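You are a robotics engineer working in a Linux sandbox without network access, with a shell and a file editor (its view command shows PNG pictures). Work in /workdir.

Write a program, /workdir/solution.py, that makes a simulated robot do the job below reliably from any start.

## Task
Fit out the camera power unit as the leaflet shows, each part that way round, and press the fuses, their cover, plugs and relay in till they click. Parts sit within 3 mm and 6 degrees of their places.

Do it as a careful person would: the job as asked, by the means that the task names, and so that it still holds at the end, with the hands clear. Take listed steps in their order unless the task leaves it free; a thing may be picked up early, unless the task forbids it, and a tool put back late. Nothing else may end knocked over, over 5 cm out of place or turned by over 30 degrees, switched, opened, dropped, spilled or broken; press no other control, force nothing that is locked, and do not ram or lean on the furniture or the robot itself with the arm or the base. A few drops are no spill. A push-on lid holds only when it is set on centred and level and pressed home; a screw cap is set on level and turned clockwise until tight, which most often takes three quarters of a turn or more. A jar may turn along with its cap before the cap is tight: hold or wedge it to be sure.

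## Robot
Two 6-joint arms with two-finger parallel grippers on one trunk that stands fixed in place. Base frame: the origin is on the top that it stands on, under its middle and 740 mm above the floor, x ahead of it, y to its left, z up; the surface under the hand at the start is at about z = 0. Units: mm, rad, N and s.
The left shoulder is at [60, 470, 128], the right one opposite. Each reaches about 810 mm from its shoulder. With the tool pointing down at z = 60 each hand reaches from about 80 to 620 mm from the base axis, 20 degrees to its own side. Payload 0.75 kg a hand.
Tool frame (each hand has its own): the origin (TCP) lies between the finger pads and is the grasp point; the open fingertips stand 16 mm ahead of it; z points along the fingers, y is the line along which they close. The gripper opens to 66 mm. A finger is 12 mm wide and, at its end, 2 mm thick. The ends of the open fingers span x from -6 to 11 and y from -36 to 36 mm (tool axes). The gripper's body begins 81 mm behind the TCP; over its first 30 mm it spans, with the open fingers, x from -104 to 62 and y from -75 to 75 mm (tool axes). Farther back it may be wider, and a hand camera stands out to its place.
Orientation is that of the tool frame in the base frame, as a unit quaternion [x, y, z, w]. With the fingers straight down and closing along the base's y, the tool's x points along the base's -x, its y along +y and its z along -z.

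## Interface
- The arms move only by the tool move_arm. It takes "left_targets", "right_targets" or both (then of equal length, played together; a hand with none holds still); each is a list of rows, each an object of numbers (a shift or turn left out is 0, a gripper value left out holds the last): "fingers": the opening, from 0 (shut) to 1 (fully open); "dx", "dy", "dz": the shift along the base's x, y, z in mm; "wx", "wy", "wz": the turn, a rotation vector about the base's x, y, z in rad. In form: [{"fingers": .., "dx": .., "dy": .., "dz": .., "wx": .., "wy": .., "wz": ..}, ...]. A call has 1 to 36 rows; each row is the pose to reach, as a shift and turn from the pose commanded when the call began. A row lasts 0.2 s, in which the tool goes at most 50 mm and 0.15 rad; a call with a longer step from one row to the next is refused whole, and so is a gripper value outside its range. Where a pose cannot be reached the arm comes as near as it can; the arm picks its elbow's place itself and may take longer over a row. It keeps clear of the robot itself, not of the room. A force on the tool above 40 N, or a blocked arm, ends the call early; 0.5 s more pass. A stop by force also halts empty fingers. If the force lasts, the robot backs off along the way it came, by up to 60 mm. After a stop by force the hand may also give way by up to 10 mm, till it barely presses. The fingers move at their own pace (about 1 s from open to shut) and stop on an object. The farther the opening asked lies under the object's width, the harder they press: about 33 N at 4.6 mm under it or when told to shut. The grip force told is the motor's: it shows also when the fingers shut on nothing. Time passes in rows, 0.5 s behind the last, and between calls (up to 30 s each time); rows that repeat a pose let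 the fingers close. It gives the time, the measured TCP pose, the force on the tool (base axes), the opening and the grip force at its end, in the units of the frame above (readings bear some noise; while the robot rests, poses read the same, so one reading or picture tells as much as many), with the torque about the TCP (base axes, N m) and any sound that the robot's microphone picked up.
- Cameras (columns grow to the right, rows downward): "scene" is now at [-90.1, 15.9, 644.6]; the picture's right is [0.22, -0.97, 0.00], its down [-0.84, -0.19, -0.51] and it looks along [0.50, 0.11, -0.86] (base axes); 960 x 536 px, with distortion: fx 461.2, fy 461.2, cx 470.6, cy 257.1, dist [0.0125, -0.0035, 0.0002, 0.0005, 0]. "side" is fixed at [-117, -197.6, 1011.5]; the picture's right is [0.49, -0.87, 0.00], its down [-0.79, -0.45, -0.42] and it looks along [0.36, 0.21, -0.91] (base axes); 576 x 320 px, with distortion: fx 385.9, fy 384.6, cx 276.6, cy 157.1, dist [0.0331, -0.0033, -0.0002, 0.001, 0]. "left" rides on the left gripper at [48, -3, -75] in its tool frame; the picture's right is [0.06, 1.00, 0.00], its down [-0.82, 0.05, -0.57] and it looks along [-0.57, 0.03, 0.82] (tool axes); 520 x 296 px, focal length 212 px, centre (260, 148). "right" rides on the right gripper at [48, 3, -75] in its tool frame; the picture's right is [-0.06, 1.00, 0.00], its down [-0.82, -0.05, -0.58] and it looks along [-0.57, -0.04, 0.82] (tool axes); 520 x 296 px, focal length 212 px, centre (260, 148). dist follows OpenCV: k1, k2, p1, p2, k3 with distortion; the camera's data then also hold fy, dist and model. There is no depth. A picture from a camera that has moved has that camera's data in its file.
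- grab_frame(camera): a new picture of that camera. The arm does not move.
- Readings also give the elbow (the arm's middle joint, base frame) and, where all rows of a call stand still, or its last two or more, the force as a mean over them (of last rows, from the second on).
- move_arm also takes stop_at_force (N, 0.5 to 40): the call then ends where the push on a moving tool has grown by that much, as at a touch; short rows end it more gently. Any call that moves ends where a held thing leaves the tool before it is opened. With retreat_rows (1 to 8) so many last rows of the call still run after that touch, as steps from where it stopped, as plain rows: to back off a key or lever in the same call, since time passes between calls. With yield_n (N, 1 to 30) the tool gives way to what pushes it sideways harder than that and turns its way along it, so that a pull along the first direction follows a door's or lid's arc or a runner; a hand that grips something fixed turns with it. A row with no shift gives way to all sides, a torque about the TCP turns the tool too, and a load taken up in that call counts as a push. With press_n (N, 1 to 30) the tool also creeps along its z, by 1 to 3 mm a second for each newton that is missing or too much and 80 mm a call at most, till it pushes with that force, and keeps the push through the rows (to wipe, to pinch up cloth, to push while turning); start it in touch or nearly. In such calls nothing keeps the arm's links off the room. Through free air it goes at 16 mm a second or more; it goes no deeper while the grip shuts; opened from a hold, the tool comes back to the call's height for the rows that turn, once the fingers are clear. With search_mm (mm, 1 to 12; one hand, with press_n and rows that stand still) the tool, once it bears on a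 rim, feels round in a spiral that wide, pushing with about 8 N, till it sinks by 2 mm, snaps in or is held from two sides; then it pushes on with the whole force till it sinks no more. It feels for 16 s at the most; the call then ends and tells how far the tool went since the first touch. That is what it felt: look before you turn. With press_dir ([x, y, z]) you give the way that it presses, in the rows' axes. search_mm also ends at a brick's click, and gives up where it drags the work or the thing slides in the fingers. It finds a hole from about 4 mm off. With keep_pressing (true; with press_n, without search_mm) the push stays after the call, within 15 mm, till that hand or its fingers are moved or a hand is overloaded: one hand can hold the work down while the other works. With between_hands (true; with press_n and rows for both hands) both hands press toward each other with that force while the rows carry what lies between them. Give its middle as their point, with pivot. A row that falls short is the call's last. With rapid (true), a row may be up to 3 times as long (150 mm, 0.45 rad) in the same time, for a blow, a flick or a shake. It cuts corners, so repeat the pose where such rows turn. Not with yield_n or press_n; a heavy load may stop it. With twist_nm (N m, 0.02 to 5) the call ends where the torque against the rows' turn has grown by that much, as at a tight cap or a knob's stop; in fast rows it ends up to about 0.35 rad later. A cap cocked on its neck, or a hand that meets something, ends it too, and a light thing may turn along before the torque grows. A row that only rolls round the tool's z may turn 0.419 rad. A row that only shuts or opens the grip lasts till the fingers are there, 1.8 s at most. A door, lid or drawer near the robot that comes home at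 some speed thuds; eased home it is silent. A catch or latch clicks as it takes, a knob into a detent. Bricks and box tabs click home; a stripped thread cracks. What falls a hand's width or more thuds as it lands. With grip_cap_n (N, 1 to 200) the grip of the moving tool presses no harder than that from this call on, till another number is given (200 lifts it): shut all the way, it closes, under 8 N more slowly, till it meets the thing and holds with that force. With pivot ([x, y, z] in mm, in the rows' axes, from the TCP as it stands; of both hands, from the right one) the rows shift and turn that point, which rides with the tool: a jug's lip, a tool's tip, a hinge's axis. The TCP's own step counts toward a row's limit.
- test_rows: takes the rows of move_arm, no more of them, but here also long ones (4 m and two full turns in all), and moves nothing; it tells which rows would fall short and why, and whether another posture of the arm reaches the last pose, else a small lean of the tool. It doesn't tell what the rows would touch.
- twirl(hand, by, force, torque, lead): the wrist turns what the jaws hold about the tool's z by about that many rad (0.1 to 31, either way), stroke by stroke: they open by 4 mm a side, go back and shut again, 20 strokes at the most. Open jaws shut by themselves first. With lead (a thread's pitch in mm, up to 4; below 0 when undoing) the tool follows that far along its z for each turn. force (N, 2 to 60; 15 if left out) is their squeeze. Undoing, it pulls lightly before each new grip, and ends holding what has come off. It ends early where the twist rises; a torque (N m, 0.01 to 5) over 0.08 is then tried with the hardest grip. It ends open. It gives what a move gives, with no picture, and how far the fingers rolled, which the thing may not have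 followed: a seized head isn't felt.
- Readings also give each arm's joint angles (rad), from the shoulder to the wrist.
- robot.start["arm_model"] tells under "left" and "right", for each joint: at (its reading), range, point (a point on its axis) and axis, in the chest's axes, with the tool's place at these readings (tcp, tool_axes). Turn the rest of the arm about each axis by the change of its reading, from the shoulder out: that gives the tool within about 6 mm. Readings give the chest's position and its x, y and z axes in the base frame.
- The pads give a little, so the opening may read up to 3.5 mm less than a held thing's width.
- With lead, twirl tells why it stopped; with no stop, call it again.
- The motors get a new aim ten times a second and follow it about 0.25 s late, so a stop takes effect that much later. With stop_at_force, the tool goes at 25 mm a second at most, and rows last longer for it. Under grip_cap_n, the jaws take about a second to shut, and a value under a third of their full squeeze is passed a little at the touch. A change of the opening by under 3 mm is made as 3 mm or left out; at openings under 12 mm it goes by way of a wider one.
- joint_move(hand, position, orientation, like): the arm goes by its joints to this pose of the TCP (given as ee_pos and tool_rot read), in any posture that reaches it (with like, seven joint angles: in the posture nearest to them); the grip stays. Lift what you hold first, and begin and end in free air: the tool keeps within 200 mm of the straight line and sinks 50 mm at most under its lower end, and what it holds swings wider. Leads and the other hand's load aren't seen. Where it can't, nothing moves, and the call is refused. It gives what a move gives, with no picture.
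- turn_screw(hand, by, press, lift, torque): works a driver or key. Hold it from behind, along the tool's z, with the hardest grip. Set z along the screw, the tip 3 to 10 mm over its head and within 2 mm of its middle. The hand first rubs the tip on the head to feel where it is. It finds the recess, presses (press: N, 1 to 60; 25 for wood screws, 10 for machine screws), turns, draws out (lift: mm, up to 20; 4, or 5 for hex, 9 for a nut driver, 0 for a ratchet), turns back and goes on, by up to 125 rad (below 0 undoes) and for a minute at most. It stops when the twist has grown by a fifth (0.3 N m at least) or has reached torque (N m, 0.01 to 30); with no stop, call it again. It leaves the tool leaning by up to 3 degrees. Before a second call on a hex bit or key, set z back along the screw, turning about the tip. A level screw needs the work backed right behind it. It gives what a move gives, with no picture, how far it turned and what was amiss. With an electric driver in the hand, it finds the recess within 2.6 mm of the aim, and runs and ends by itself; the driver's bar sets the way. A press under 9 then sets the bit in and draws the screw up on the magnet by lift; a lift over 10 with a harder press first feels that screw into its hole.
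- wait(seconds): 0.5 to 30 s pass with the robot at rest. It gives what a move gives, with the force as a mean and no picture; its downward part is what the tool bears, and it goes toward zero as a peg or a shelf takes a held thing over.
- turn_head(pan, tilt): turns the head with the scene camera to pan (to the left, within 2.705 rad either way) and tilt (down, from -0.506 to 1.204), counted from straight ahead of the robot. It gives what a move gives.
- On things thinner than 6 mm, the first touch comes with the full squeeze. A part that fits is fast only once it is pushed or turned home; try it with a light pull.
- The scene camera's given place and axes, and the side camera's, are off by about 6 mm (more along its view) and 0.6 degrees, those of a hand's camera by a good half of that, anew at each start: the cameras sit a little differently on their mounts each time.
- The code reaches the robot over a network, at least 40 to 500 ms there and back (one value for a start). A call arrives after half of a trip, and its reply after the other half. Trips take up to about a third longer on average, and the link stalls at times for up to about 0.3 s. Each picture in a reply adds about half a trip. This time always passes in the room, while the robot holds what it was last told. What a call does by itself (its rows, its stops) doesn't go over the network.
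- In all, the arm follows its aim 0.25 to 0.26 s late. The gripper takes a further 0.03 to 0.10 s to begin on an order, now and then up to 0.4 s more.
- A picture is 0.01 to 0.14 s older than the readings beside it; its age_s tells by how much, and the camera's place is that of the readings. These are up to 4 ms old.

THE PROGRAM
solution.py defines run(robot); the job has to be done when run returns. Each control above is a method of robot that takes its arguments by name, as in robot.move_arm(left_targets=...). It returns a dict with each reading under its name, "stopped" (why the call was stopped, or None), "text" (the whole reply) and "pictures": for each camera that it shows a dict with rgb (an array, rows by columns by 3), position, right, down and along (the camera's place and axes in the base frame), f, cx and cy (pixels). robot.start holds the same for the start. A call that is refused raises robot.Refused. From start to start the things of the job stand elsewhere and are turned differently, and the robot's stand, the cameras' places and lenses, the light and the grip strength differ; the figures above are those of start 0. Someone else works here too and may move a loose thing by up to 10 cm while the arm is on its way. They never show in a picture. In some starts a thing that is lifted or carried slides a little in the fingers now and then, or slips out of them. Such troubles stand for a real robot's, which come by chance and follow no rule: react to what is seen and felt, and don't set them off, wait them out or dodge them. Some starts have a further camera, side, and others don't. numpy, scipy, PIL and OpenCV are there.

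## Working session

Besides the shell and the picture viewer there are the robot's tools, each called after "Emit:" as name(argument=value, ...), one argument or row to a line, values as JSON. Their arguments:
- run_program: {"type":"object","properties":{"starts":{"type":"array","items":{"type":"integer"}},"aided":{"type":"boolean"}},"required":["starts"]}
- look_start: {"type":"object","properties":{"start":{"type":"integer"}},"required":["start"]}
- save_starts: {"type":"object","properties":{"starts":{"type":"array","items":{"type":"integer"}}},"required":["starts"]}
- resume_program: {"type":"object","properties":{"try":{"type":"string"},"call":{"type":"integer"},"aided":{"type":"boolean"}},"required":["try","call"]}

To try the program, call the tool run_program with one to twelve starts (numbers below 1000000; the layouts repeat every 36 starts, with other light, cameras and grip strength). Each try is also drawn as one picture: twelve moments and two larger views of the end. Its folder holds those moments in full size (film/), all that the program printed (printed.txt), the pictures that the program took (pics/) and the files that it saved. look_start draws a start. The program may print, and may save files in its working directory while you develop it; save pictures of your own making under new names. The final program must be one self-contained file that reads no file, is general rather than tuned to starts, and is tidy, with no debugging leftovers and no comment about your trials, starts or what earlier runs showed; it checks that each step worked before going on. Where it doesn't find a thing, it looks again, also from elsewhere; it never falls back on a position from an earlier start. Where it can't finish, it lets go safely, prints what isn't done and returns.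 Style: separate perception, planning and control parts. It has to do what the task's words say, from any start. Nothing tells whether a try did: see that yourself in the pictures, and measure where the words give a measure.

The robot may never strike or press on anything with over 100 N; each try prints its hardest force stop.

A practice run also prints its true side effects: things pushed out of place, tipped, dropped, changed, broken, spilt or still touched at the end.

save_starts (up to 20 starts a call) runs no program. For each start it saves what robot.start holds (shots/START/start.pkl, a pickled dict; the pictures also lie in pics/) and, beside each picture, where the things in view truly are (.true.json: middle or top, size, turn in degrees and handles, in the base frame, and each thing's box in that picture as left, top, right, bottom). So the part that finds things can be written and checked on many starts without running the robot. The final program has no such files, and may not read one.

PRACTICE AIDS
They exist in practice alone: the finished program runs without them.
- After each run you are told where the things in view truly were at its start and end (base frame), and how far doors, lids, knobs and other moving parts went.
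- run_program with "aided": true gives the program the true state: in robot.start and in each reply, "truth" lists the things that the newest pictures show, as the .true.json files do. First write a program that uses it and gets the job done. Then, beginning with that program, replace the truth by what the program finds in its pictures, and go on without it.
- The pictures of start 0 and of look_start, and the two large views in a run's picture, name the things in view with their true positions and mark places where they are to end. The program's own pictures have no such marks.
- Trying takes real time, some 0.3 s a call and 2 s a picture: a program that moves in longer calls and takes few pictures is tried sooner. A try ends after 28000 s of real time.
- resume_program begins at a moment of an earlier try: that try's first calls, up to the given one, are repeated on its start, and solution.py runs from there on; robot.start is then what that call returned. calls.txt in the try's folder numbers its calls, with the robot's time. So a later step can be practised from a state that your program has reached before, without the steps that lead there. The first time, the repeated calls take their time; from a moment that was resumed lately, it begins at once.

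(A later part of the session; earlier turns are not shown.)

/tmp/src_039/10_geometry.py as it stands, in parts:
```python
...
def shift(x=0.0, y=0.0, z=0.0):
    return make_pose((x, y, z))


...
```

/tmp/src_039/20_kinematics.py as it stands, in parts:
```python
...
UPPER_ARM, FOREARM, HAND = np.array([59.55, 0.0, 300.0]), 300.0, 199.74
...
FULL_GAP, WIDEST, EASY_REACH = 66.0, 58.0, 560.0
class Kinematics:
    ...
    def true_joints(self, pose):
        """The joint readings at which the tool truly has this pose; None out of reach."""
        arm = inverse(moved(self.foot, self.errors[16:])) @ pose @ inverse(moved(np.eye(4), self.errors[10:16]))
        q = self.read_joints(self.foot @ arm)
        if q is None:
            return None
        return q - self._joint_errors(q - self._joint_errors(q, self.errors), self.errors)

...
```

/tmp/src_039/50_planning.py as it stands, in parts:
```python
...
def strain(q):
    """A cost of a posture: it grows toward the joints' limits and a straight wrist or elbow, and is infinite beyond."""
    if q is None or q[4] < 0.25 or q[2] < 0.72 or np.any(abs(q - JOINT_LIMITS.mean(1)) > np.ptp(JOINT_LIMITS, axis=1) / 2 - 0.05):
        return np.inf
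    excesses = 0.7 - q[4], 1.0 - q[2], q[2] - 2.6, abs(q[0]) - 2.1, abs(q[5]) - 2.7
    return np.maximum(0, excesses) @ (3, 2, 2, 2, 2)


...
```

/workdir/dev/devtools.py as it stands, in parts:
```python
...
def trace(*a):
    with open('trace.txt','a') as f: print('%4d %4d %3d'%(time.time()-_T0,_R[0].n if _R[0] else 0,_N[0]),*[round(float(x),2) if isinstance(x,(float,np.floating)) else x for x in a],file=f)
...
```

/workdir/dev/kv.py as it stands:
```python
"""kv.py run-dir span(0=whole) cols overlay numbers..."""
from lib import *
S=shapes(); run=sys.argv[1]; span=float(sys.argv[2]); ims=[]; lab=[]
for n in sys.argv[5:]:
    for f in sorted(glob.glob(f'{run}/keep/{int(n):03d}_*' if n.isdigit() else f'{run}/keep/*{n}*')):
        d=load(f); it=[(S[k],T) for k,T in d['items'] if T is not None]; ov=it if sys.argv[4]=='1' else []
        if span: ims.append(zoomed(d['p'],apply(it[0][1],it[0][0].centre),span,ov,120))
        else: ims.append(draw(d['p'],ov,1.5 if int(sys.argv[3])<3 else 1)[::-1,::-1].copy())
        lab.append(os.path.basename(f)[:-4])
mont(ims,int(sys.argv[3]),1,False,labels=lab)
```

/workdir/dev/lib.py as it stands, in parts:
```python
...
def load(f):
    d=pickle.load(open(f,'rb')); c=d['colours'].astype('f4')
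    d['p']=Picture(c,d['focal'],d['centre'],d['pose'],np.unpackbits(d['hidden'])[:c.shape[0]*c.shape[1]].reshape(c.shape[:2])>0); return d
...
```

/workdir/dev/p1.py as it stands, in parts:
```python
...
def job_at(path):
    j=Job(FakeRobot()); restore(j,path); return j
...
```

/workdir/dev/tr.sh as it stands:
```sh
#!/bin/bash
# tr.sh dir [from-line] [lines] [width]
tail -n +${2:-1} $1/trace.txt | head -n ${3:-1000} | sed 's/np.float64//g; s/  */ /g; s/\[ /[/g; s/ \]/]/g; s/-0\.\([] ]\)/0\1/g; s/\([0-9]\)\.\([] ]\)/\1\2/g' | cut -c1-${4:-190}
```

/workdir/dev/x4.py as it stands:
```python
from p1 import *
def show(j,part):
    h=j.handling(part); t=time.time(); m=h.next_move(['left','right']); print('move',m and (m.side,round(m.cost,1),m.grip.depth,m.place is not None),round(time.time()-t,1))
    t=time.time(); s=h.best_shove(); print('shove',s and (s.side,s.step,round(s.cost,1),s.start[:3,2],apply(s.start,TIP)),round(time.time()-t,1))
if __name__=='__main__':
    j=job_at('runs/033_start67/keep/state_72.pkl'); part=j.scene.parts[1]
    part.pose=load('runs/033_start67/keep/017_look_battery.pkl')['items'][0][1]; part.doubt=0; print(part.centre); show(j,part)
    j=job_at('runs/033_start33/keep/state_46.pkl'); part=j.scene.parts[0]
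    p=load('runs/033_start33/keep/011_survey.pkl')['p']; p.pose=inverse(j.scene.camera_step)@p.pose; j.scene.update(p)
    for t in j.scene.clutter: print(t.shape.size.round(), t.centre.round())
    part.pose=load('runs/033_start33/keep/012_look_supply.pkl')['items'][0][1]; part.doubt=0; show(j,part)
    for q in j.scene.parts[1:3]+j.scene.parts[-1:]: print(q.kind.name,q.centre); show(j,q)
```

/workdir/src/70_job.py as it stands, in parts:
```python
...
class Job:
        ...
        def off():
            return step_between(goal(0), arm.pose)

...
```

```bash
cd /workdir; dev/tr.sh runs/040_start125 54 30 170; echo; dev/tr.sh runs/040_start124 1 4000 170 | awk '$2>=103 && $2<=216' | grep -v 'spotted\|chassis\|CHECK' | head -60; OMP_NUM_THREADS=1 python3 dev/kv.py runs/040_start125 0 2 1 23 24 26 27 29 30
```

```text
 395 100 22 CHECKPOINT 100 insert battery
 397 101 22 held 43.0 SLID [-1.7 -0.3 5.2 0.1 -1.8 -0.5] ev 0.61
 397 101 23 chassis 0.88 56 [0.1 0.5 0.8 0.2 -0.2 0]
 397 101 23 off seat [-0.8 -1 16.7 -1.7 0.6 0.3] [0.9 -2.5 1.8] TRUE [-1.1 1 17.9] y-90 t2
 402 103 23 held 43.0 [-0.1 0 0.1 0.1 -0.3 0.1] ev 0.63
 402 103 24 chassis 0.89 48 [0.7 0.6 1.1 0 -0.2 0.2]
 402 103 24 off seat [-0.5 1.1 14.5 -0.4 0.4 0.1] [-13.6 17.5 -6.8] TRUE [-0.1 4 17.9] y-90 t1
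 404 104 24 lined up 3 [0.3 -0.4 13.1 0.1 -0.1 -0.1]
 413 108 24 lowered 0.5 [-1 -1.5 4.4 -0.4 -0.3 -0.4] [2.7 -5 6.4]
 437 109 24 TEXT the left tool went since the first touch: [-1.6, 2.3, -2.5]
 437 109 24 felt in [364 48.6 60.2] [11.9 -10.4 2]
 439 110 24 settled [364.1 48.8 60.3] [-1.2 3.1 -5.2]
 440 111 24 held 43.0 SLID [-0.5 -0.6 5.4 0.1 -0.8 -0.4] ev 0.47
 440 111 25 chassis 0.7 31 [0.6 0.6 0.8 -0.4 -0.2 0.2]
 440 111 25 off seat [-3.6 -1 -4.3 -0.9 -1.3 1.5] [-1.2 3.1 -5.2] TRUE [-1.1 6 5.9] y-89 t7
 454 116 25 chassis 0.91 176 [-1.4 -1.7 -2.6 0 0.3 -0.2]
 454 116 25 inspect battery [0 4.1 6.8 1.3 -0.2 0.9] ev [30 36 42 9] TRUE [-0.1 6 4.9] y-89 t6
 466 122 26 push 6 [-0.4 0.3 6.9 0 0.3 -0.2] [-2.8 2.1 11.6] [0 0]
 471 125 26 chassis 0.93 184 [0.1 0 0.3 0 0 0]
 471 125 26 inspect battery [0.3 3.8 8.2 0.6 -0.3 1] ev [25 24 37 9] TRUE [-0.1 6 4.9] y-89 t6
 471 125 27 pick battery left cost 0.0 gap 57.15 depth 22.0 width 43.15 [0 0 -1] 
 476 127 27 above 0.23 [0.1 0.5 -0.3 0.2 0 1] ev -0.01
 476 127 28 TROUBLE it is no longer there
 485 130 29 chassis from the head 0.87 213 [0 -0.1 0 0 0 -0.3]
 489 130 29 spotted fuse 92 (441 382) plug 94 (363 -148) plug 93 (103 -154) plug 92 (211 -288) purp 92 (158 -108) rela 92 (99 63) red 89 (455 -49) oran 89 (423 -91) plug 
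 489 130 29 CHECKPOINT 130 fit battery
 496 132 29 chassis 0.95 21 [0 -0.1 -0.8 0.2 0.1 0.1]
 496 132 29 inspect battery [-1.8 0.2 0.9 -1 2.6 -0.5] ev [39 39 35 31] TRUE [-0.1 6 4.9] y-89 t6
 496 132 30 CHECKPOINT 132 fit purple fuse
 503 135 31 chassis from the head 0.87 212 [0.4 0.2 0 0 0 0]

 435 103 22 DROP battery [64.2 -33.3 95.5]
 435 103 22 TROUBLE test drop
 440 105 22 lost [380.7 67.8 96.8] False
 466 110 23 arrivals [412.9 35.3 23.8] last seen [380.7 67.8 96.8]
 485 112 24 arrivals [412.9 35.3 23.8] last seen [380.7 67.8 96.8]
 523 118 24 fallen battery score 0.68 tint 0.59 [402.8 33.9 38.7] [-0.1 -1 0] was [412.9 35.3 23.8]
 523 118 27 neighbour 0.87 344 [0 -0.1 0.1 -0.1 -0.1 0.1]
 585 139 27 calibration 42 [1.2 1.5 1 0.9 0.6 1 1.4 1.4 0.9 0.8]
 585 139 27 calibrated right [2 0 0 0 0 0]
 608 145 27 fallen battery score 0.77 tint 0.91 [402.4 33.6 38] [-0.1 -1 0] was [402.8 33.9 38.7]
 608 145 30 neighbour 0.86 583 [-0.4 -0.3 -0.6 0 0.2 0.1]
 608 145 30 pick battery right cost 10.49 gap 66.0 depth 29.5 width 52.2 [0.8 0.2 -0.6] staged
 618 147 30 above 0.53 [0.3 -0.3 0.3 0.2 -0.4 -0.3] ev 0.42
 622 150 31 down -0.7 [0.2 -0.3 -0.2 0.2 -0.1 0] [1.1 4.9 5.3]
 623 151 31 shut 51.8 [-0.5 -0.8 -1.8 -0.2 0.1 0]
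 626 153 31 held 51.8 LOOSE [-1.2 -0.1 1.5 -0.3 -0.5 0] ev 0.14
 645 156 32 held 51.8 LOOSE [0.3 -0.1 0.1 0.2 -0.2 0.1] ev 0.37
 686 168 33 fallen battery score 0.98 tint 0.5 [118.9 -179.1 48.3] [1 0 0] was [120 -180 48.6]
 686 168 36 pick battery left cost 0.02 gap 57.15 depth 45.0 width 43.15 [-0.4 -0.7 -0.6] staged
 698 171 36 above 0.59 [-0.7 0.1 0.2 -0.2 0.1 -0.1] ev 0.55
 703 174 37 down -0.7 [0.5 -0.3 -1 0 0 0.3] [-2.1 9.7 2.3]
 705 175 37 shut 42.9 [0.3 -0.8 -0.9 0 0 0.2]
 708 177 37 held 42.9 [0.8 0.1 -0.1 0 1.7 -0.1] ev 0.55
 711 178 38 TEXT stopped in row 7 (left hand): the force on the tool passed its limit at 40 N (the readings are from after the stop)
 711 178 38 TROUBLE the arm was stopped on its way
 718 183 38 held 42.9 [0.2 0.1 0 -0.1 0.2 -0.1] ev 0.53
 751 190 40 arrivals [130 -192.4 23.8] last seen [120 -180 48.6]
 776 192 41 arrivals [129.9 -192.3 23.8] last seen [120 -180 48.6]
 816 199 41 fallen battery score 0.99 tint 0.59 [120.2 -181.2 48.8] [1 0 0] was [129.9 -192.3 23.8]
 849 206 44 fallen battery score 1.29 tint 0.37 [120.7 -183.5 48.9] [1 0 0] was [120.2 -181.2 48.8]
 849 206 47 pick battery left cost 0.02 gap 57.15 depth 45.0 width 43.15 [-0.4 -0.7 -0.6] staged
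 858 208 47 above 0.65 [-0.9 0.3 -0.6 0.1 0.1 -0.5] ev 0.57
 863 211 48 down -0.7 [-0.1 -0.4 -1.3 -0.2 0.1 -0.3] [-0.6 1.1 3.9]
 864 212 48 shut 42.9 [0.6 -0.1 -1.5 0 0.3 -0.1]
 867 214 48 held 42.9 [0.2 0.1 0.1 -0.1 1.6 -0.1] ev 0.54
 870 215 49 TEXT stopped in row 7 (left hand): the force on the tool passed its limit at 40 N (the readings are from after the stop)
 870 215 49 TROUBLE the arm was stopped on its way
```

View /workdir/view/a.png

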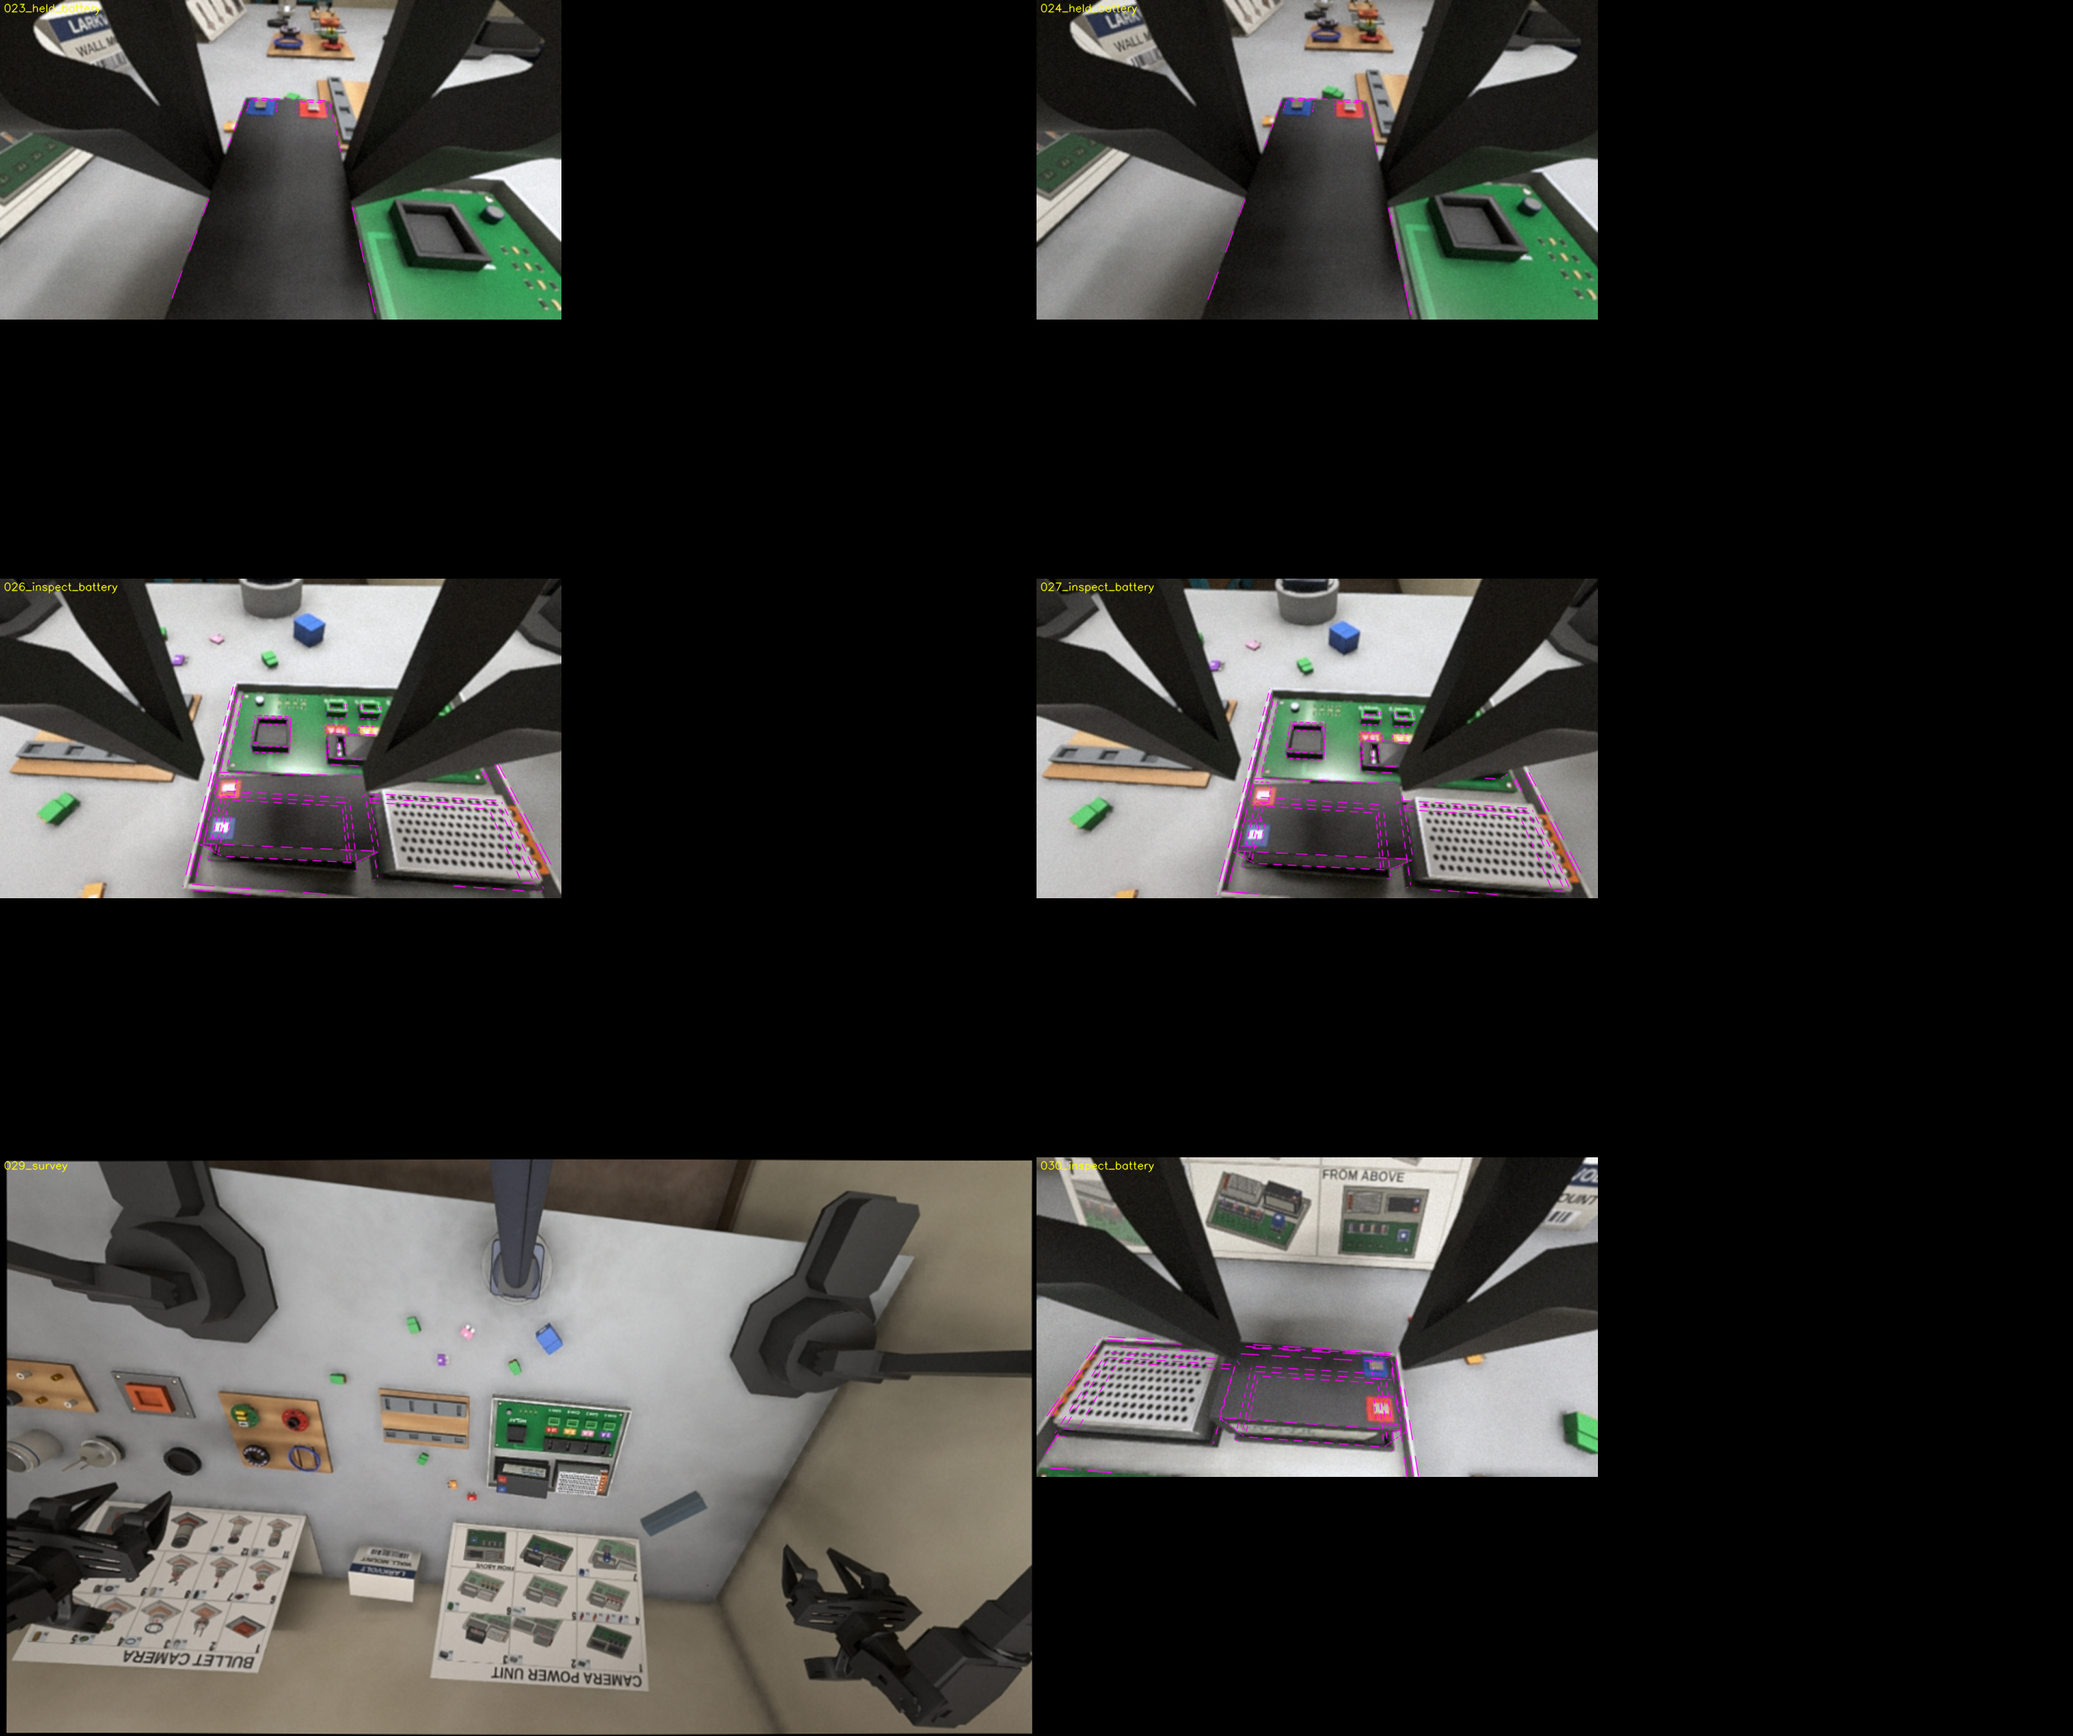

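```bash
cd /workdir; cat > dev/y3.py <<'E'
import glob,re,numpy as np,collections
res=collections.defaultdict(list)
for f in glob.glob('runs/03[3-9]_*/trace.txt')+glob.glob('runs/040_*/trace.txt'):
    L=[re.sub(r'np.float64','',l) for l in open(f)]
    for i,l in enumerate(L):
        m=re.search(r'inspect ([a-z ]+?) \[([^\]]*)\].*TRUE \[([^\]]*)\] y(-?\d+) t(\d+)',l)
        if not m: continue
        name=m.group(1).split()[-1]; off=list(map(float,m.group(2).split())); tr=list(map(float,m.group(3).split()))
        if name in('battery','supply'): res['img '+name+(' seated' if abs(tr[2])<1 else ' NOT')].append((off[2],off[0],off[1],np.hypot(off[3],off[4])))
        for l2 in L[i+1:i+3]:
            p=re.search(r'push 6 \[([^\]]*)\]',l2)
            if p and abs(tr[2])<0.6: res['felt '+name].append((float(p.group(1).split()[2]),0,0,0))
for k,v in sorted(res.items()):
    v=np.array(v); print(k,len(v),np.percentile(v[:,0],[0,2,10,50,90,98,100]).round(1), 'xy',np.percentile(np.hypot(v[:,1],v[:,2]),[50,90,100]).round(1))
E
python3 dev/y3.py; cat > dev/y4.py <<'E'
from x4 import *
d=load(glob.glob('runs/040_start124/keep/038_*')[0]); print(d.keys()); j=job_at(sorted(glob.glob('runs/040_start124/keep/state_19*'))[0]); k=j.left.kinematics
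T=d['tool']; print(T.round(2))
for dz in (0,20,40,60,80):
    q=k.true_joints(shift(z=dz)@T); print(dz,q,strain(q), np.linalg.norm((shift(z=dz)@T)[:3,3]-HAND*T[:3,2]-k.foot[:3,3]))
print(EASY_REACH)
E
OMP_NUM_THREADS=1 python3 dev/y4.py; sed -n '176,182p' runs/040_start124/calls.txt | cut -c1-200; cat src/20_kinematics.py
```

```text
felt battery 25 [-1.1 -1.  -0.6 -0.2  0.3  0.5  0.7] xy [0. 0. 0.]
felt cover 60 [-1.8 -1.8 -1.4 -1.  -0.4  0.3  0.4] xy [0. 0. 0.]
felt fuse 117 [-1.7 -1.6 -1.3 -0.7  0.1  0.7  1.2] xy [0. 0. 0.]
felt plug 253 [-1.3 -0.9 -0.5 -0.1  0.6  1.1  5.1] xy [0. 0. 0.]
felt relay 39 [-1.3 -1.1 -1.  -0.5  0.1  0.5  0.5] xy [0. 0. 0.]
img battery NOT 11 [ 0.7  0.7  0.9  5.2 10.1 11.1 11.3] xy [2.8 3.8 4.1]
img battery seated 191 [-2.1 -1.5 -0.9  1.1  3.7  5.1  6.5] xy [0.9 1.5 2.2]
img supply seated 167 [-0.7 -0.6 -0.4 -0.2  0.   0.1  0.4] xy [0.7 0.9 1.3]
dict_keys(['tool', 'gap', 'grasp', 'doubt', 'chassis', 'truth', 'colours', 'focal', 'centre', 'pose', 'hidden', 'items', 'p'])
[[   0.31    0.86   -0.39  121.01]
 [   0.57   -0.5    -0.65 -170.48]
 [  -0.76   -0.02   -0.65   71.35]
 [   0.      0.      0.      1.  ]]
0 [ 1.31  0.75  1.17  0.89  0.79 -1.31] 0.0 535.1951698481596
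20 [ 1.31  0.73  1.15  0.86  0.83 -1.26] 0.0 538.3239870147994
40 [ 1.31  0.7   1.12  0.82  0.86 -1.21] 0.0 542.1729983706487
60 [ 1.31  0.68  1.08  0.79  0.9  -1.16] 0.0 546.7269934152959
80 [ 1.31  0.67  1.04  0.76  0.94 -1.11] 0.0 551.9685231022131
560.0
176 532.0 s move_arm
177 532.3 s grab_frame
178 534.7 s move_arm
179 535.6 s move_arm
180 537.0 s move_arm
181 538.0 s joint_move
182 540.2 s move_arm

JOINT_LIMITS = np.array([[-3.05, 3.05], [-1.8, 1.22], [0.035, 3.1], [-3.05, 3.05], [-1.83, 2.19], [-3.05, 3.05]])
UPPER_ARM, FOREARM, HAND = np.array([59.55, 0.0, 300.0]), 300.0, 199.74
FLANGE = turn(1, np.pi / 2)
STIFFNESS = np.array([147.0, 240.0, 290.0, 72.0, 105.0, 9.0])
FULL_GAP, WIDEST, EASY_REACH = 66.0, 58.0, 560.0


class Kinematics:
    """One arm: where its motors say the tool is, and where the tool truly is once the errors are known.

    The errors are six joint offsets, the give of four joints under gravity, a step of the
    tool on the wrist and a step of the arm's foot.
    """

    ERROR_SIZES = np.r_[0.03, 0.03, 0.03, 0.06, 0.05, 0.06, 0.001, 0.002, 0.008, 0.008,
                        0.6, 0.6, 0.8, 0.006, 0.006, 0.006, 1.0, 1.0, 1.0, 0.002, 0.002, 0.002]
    USUAL_ERRORS = np.r_[np.zeros(6), 0.0, -0.002, -0.007, -0.005, np.zeros(12)]

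    def __init__(self, side):
        self.sign = -1 if side == "left" else 1
        self.foot = shift(60.0, -470.0 * self.sign, 127.9)
        along, right = unit(np.array([-0.575, -0.0342 * self.sign, 0.8175])), np.array([-0.06 * self.sign, 0.998, 0.0])
        right = unit(right - along * (right @ along))
        self.read_mount = make_pose((48.0, 2.8 * self.sign, -74.9 + 0.6 * (self.sign > 0)),
                                    np.c_[right, np.cross(along, right), along])
        self.mount = self.read_mount
        self.errors = self.USUAL_ERRORS

    def note_camera(self, tool, place):
        """Takes in how far the camera's given place stands out along its view."""
        out = apply(inverse(tool @ self.read_mount), place)[2]
        self.mount = self.read_mount = self.read_mount @ shift(z=out * (abs(out) > 1))

    def frames(self, q):
        """The poses of the six joints and of the tool."""
        steps = (turn(2, self.sign * q[0]), turn(1, q[1]), shift(*UPPER_ARM) @ turn(1, q[2] - np.pi / 2),
                 shift(FOREARM) @ turn(0, self.sign * q[3]), turn(1, q[4]), turn(0, self.sign * q[5]),
                 shift(HAND) @ FLANGE)
        frames = [self.foot @ steps[0]]
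        for step in steps[1:]:
            frames.append(frames[-1] @ step)
        return frames

    def read_pose(self, q):
        return self.frames(q)[-1]

    def jacobian(self, q):
        frames = np.array(self.frames(q))
        axes = frames[range(6), :3, (2, 1, 1, 0, 1, 0)] * np.array([self.sign, 1, 1, self.sign, 1, self.sign])[:, None]
        return np.c_[np.cross(axes, frames[6, :3, 3] - frames[:6, :3, 3]), axes].T

    def push_slopes(self, q, point):
        """How far a point of the tool moves with each joint; turned over, the joints' torques for a force there."""
        slopes = self.jacobian(q)
        return slopes[:3] + np.cross(slopes[3:].T, self.read_pose(q)[:3, :3] @ point).T

    def read_joints(self, pose):
        """The joint angles, elbow up and wrist bent down, at which this pose is read; None out of reach."""
        wrist = pose[:3, 3] - HAND * pose[:3, 2] - self.foot[:3, 3]
        reach, upper, crook = np.linalg.norm(wrist), np.linalg.norm(UPPER_ARM), np.arctan2(UPPER_ARM[0], UPPER_ARM[2])
        if not 20 < reach < upper + FOREARM:
            return None
        shoulder = np.arccos(wrist[2] / reach) - crook
        shoulder -= np.arccos((upper ** 2 + reach ** 2 - FOREARM ** 2) / (2 * upper * reach))
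        elbow = np.pi + crook - np.arccos((upper ** 2 + FOREARM ** 2 - reach ** 2) / (2 * upper * FOREARM))
        hand = (turn(2, heading(wrist)) @ turn(1, shoulder + elbow - np.pi / 2)).T @ pose @ FLANGE.T
        return np.array([self.sign * heading(wrist), shoulder, elbow, self.sign * np.arctan2(hand[1, 0], -hand[2, 0]),
                         np.arccos(np.clip(hand[0, 0], -1, 1)), self.sign * np.arctan2(hand[0, 1], hand[0, 2])])

    @staticmethod
    def weight_torques(q):
        """About what gravity puts on each joint, in N m."""
        slope = q[1] + q[2] - np.pi / 2
        to_elbow, to_wrist = 0.3 * np.sin(q[1]) + 0.06 * np.cos(q[1]), 0.3 * np.cos(slope)
        hand = 0.79 * (np.cos(slope) * np.cos(q[4]) - np.sin(slope) * np.cos(q[3]) * np.sin(q[4]))
        roll = -0.79 * np.cos(slope) * np.sin(q[3]) * np.sin(q[4])
        pitch = 0.79 * (np.cos(slope) * np.cos(q[3]) * np.cos(q[4]) - np.sin(slope) * np.sin(q[4]))
        return np.array([0.0, 23.3 * to_elbow + 13.7 * to_wrist + hand, 13.7 * to_wrist + hand, roll, pitch, 0.0])

    def _joint_errors(self, q, errors):
        return errors[:6] + np.r_[0, errors[6:10], 0] * self.weight_torques(q)

    def true_pose(self, q, errors=None):
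        errors = self.errors if errors is None else errors
        arm = inverse(self.foot) @ self.read_pose(q + self._joint_errors(q, errors))
        return moved(self.foot, errors[16:]) @ arm @ moved(np.eye(4), errors[10:16])

    def true_joints(self, pose):
        """The joint readings at which the tool truly has this pose; None out of reach."""
        arm = inverse(moved(self.foot, self.errors[16:])) @ pose @ inverse(moved(np.eye(4), self.errors[10:16]))
        q = self.read_joints(self.foot @ arm)
        if q is None:
            return None
        return q - self._joint_errors(q - self._joint_errors(q, self.errors), self.errors)

    def move_foot(self, change):
        self.errors = np.r_[self.errors[:16], step_between(self.foot, change @ moved(self.foot, self.errors[16:]))]
```

```bash
cd /workdir; dev/tr.sh runs/040_start115 1 4000 150 | awk '$2>=371 && $2<=545' | grep 'fallen\|pick\|down\|shove' | grep -v TROUBLE; dev/tr.sh runs/040_start124 1 4000 150 | awk '$2>=603 && $2<=745' | grep 'fallen\|pick\|down\|shove ' | grep -v TROUBLE; dev/tr.sh runs/040_start123 1 4000 150 | awk '$2>=626 && $2<=670' | grep 'fallen\|arriv\|spotted'; OMP_NUM_THREADS=1 python3 dev/kv.py runs/040_start115 60 4 1 96 97 99 105 114 120 126 132; cp view/a.png view/b.png;  OMP_NUM_THREADS=1 python3 dev/kv.py runs/040_start123 0 3 0 155 156 157
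```

```text
1494 384 95 fallen purple fuse score 1.25 tint 0.85 [231.3 129.3 12.5] [-1 0 0] was [234 131.9 16.7]
1494 384 98 pick purple fuse left cost 9.22 gap 24.0 depth 4.7 width 19.0 [0.1 0.2 -1] staged
1501 388 99 down 2.5 [0.2 -1.5 9.7 -0.6 -0.5 0.2] [0 -8.6 23.9]
1541 403 101 fallen purple fuse score 1.1 tint 0.87 [231.3 129.4 12.4] [-1 0 0] was [234.1 131.9 16.4]
1543 403 104 pick purple fuse left cost 9.16 gap 24.0 depth 4.7 width 19.0 [0.1 0.3 -1] staged
1559 408 105 down 2.5 [-1.5 -0.6 8.5 -0.2 -0.2 0.1] [-10 15.9 13.8]
1599 420 107 fallen purple fuse score 1.19 tint 0.87 [231.4 129.4 12.5] [-1 0 0] was [234 131.9 16.4]
1604 420 110 shove purple fuse left [-0.1 19 0] cost 9.32 [0 0 -1]
1622 423 110 shoved (0, 0, (5.904548671596736)) [-0.1 -0.4 1 -0.4 -0.1 -0.3] [1.1 -3.9 6.8]
1624 424 110 shoved (0, 0, 2) [-0.1 0.2 -0.2 0 0.2 0.1] [1.2 -2.2 5.7]
1625 425 110 shoved [0 0 0] [0.1 0.1 0.4 -0.1 0.1 0.2] [1.8 -3.3 7.1]
1626 426 110 shoved [-0.1 9.5 0] [1.6 -0.5 0.7 -0.3 -0.2 0.1] [5.2 -15.2 -3.6]
1627 427 110 shoved [-0.1 19 0] [1 -0.8 0.9 -0.1 0 0.1] [6.7 -15.6 -2.8]
1646 435 110 fallen purple fuse score 1.15 tint 0.63 [232.1 135.9 12.6] [-1 0 0] was [231.3 143.6 12.5]
1647 435 113 pick purple fuse left cost 7.61 gap 24.0 depth 4.7 width 19.0 [-0.2 -0.7 -0.6] 
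1663 441 114 down -0.7 [1.8 -1.7 4.7 -0.9 -0.5 -0.1] [-3.4 6.1 13.9]
1701 454 116 fallen purple fuse score 1.03 tint 0.89 [232.2 136.1 12.6] [1 0 0] was [234 137.8 16.4]
1702 454 119 pick purple fuse left cost 7.25 gap 24.0 depth 4.7 width 19.0 [0 0 -1] staged
1710 458 120 down 2.5 [0.9 0 9.7 -0.2 -0.2 0.2] [0.8 1.6 23.9]
1753 470 122 fallen purple fuse score 1.08 tint 0.83 [232.3 135.9 12.6] [1 0 0] was [234 137.8 16.5]
1754 470 125 pick purple fuse left cost 7.56 gap 24.0 depth 4.7 width 19.0 [0 0 -1] staged
1761 474 126 down 2.5 [1 -0.8 9.7 -0.3 0 0] [-1.6 0.2 26.1]
1804 488 128 fallen purple fuse score 0.99 tint 0.73 [232.3 136 12.5] [1 0 0] was [234 137.8 16.5]
1805 488 131 pick purple fuse left cost 7.33 gap 24.0 depth 4.7 width 19.0 [-0.1 -0.3 -1] staged
1814 492 132 down 2.5 [0.9 -0.1 7.9 -0.4 -0.6 0.3] [2.7 1 19.7]
1860 505 134 fallen purple fuse score 0.96 tint 0.64 [232.2 135.9 12.4] [-1 0 0] was [234 137.8 16.3]
1862 505 137 pick purple fuse left cost 7.55 gap 24.0 depth 4.7 width 19.0 [-0.1 -0.3 -1] staged
1873 509 138 down 2.5 [0.2 0 8 -0.1 0 0] [1.7 5.2 23.9]
1921 521 140 fallen purple fuse score 1.18 tint 0.93 [232.3 135.9 12.4] [1 0 0] was [234.3 137.1 16.1]
1922 521 143 pick purple fuse left cost 7.65 gap 24.0 depth 4.7 width 19.0 [0.1 0.2 -1] staged
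1935 525 144 down 2.5 [1.2 -0.4 9.8 -0.3 -0.6 0.1] [-0.5 -2.5 25.3]
1983 538 146 fallen purple fuse score 1.02 tint 0.81 [232.1 135.6 12.8] [1 0 0] was [234.2 137.1 16.2]
1984 538 149 pick purple fuse left cost 7.72 gap 24.0 depth 4.7 width 19.0 [0.1 0.2 -1] staged
1999 543 150 down 2.5 [0.5 -0.5 8.8 -0.1 -0.3 -0.1] [-2 -2.4 22.7]
2302 617 158 fallen purple fuse score 1.02 tint 0.92 [226.8 195.7 17.8] [-0.9 0.5 0] was [228.4 198.2 16.9]
2302 617 161 pick purple fuse left cost 5.56 gap 24.0 depth 4.7 width 19.0 [-0.3 -0.8 -0.5] 
2313 621 162 down 7.7 [6.6 0.2 10.5 -0.6 -0.6 0.4] [4.7 5.9 14.5]
2361 633 164 fallen purple fuse score 1.03 tint 0.92 [226.7 195.9 17.4] [-0.8 0.5 0] was [228.6 198.3 16.7]
2361 633 167 pick purple fuse left cost 5.88 gap 24.0 depth 4.7 width 19.0 [-0.5 -0.3 -0.8] staged
2382 637 168 down 7.7 [8.4 0 12 -0.6 -0.3 0.2] [11.3 1.4 19.1]
2426 649 170 fallen purple fuse score 0.94 tint 0.93 [226.9 195.8 17.3] [-0.8 0.5 0] was [228.8 197.6 16.5]
2429 649 173 shove purple fuse left [0.3 19 0] cost 6.99 [0 0.4 -0.9]
2472 665 173 fallen purple fuse score 1.11 tint 0.83 [232.1 203.6 12.9] [-1 0 0] was [227.1 211.3 17.3]
2473 665 176 pick purple fuse left cost 7.36 gap 24.0 depth 4.7 width 19.0 [0 -0.8 -0.6] 
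2486 670 177 down 2.5 [1.8 -3.7 8.3 -1.3 0 0.7] [-1.1 -0.3 21.5]
2523 682 179 fallen purple fuse score 1.08 tint 0.84 [232.2 203.4 13] [-1 0 0] was [232.4 203.9 16.8]
2523 682 182 pick purple fuse left cost 7.45 gap 24.0 depth 4.7 width 19.0 [0 0 -1] staged
2532 686 183 down 2.5 [0.2 -0.5 10 -0.3 -0.1 0.3] [-3.4 2.8 31]
2568 698 185 fallen purple fuse score 1.2 tint 0.88 [232.1 203.5 12.8] [-1 0 0] was [233.2 204.1 16.7]
2570 698 188 shove purple fuse left [-0.2 -34 0] cost 9.15 [0 0 -1]
2603 713 188 fallen purple fuse score 1.36 tint 0.88 [232.6 174 12.7] [1 0 0] was [231.9 173.9 12.8]
2604 713 191 pick purple fuse left cost 9.91 gap 24.0 depth 4.7 width 19.0 [0 -0.6 -0.8] staged
2617 718 192 down 2.5 [1.6 -2.7 8.3 -1 -0.4 0.3] [-2.8 4.9 17]
2649 730 194 fallen purple fuse score 1.19 tint 0.93 [232.8 173.7 12.9] [1 0 0] was [233.7 174.3 16.4]
2649 730 197 pick purple fuse left cost 10.3 gap 24.1 depth 4.7 width 19.1 [0 0 -1] staged
2662 736 198 down -0.7 [0.9 0.5 -0.6 0.3 0 0] [1.7 -1.1 9.5]
1742 633 153 spotted fuse 33 (232 -144) plug 94 (391 -82) plug 93 (466 20) plug 93 (112 -129) plug 91 (169 -47) rela 89 (175 -261)
1742 633 153 arrivals [327.2 137.5 25.9] last seen [308.8 152 75.9]
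1748 635 154 spotted fuse 33 (232 -144) plug 94 (391 -82) plug 93 (466 20) plug 93 (112 -129) plug 91 (169 -47) rela 89 (175 -261)
1748 635 154 arrivals [326.8 137.4 26.5] last seen [308.8 152 75.9]
1767 641 154 fallen fuse cover score 0.14 tint 0.91 [325.8 136.1 31.3] [0 1 0] was [326.8 137.4 26.5]
1779 644 158 spotted fuse 33 (232 -144) plug 94 (391 -82) plug 93 (112 -129) plug 93 (466 20) plug 91 (169 -48) rela 89 (175 -261)
1780 644 158 arrivals [326 136.9 27.8] last seen [308.8 152 75.9]
1787 646 159 spotted fuse 33 (231 -145) plug 94 (391 -82) plug 93 (466 20) plug 93 (112 -129) plug 91 (169 -47) rela 89 (175 -261)
1787 646 159 arrivals [327.1 137.5 26] last seen [308.8 152 75.9]
1808 652 159 fallen fuse cover score -0.41 tint 0.34 [243.8 -130.9 -22.9] [-0.7 0.7 0] was [231.8 -145.2 17]
1820 655 163 spotted plug 94 (391 -82) plug 93 (466 20) plug 93 (112 -129) plug 91 (169 -47) rela 89 (175 -261)
1820 655 163 arrivals [326.8 137.4 26.3] [308.8 152 36.8] last seen [308.8 152 75.9]
1827 657 164 spotted plug 94 (391 -82) plug 93 (466 20) plug 93 (112 -129) plug 91 (169 -47) rela 89 (175 -261)
1827 657 164 arrivals [326.9 137.2 26.5] [308.8 152 36.8] last seen [308.8 152 75.9]
1851 664 164 fallen fuse cover score 0.09 tint 0.88 [323.7 137.6 34] [0.1 1 0.3] was [308.8 152 36.8]
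1861 667 168 spotted plug 94 (391 -82) plug 93 (466 20) plug 93 (112 -129) plug 91 (169 -47) rela 89 (175 -261)
1861 667 168 arrivals [326.8 137.4 26.4] [308.8 152 36.8] last seen [308.8 152 75.9]
1871 669 169 spotted plug 94 (391 -82) plug 93 (466 20) plug 92 (112 -129) plug 91 (169 -48) rela 89 (175 -261)
1871 669 169 arrivals [326.8 137.2 26.5] [308.8 152 36.8] last seen [308.8 152 75.9]
```

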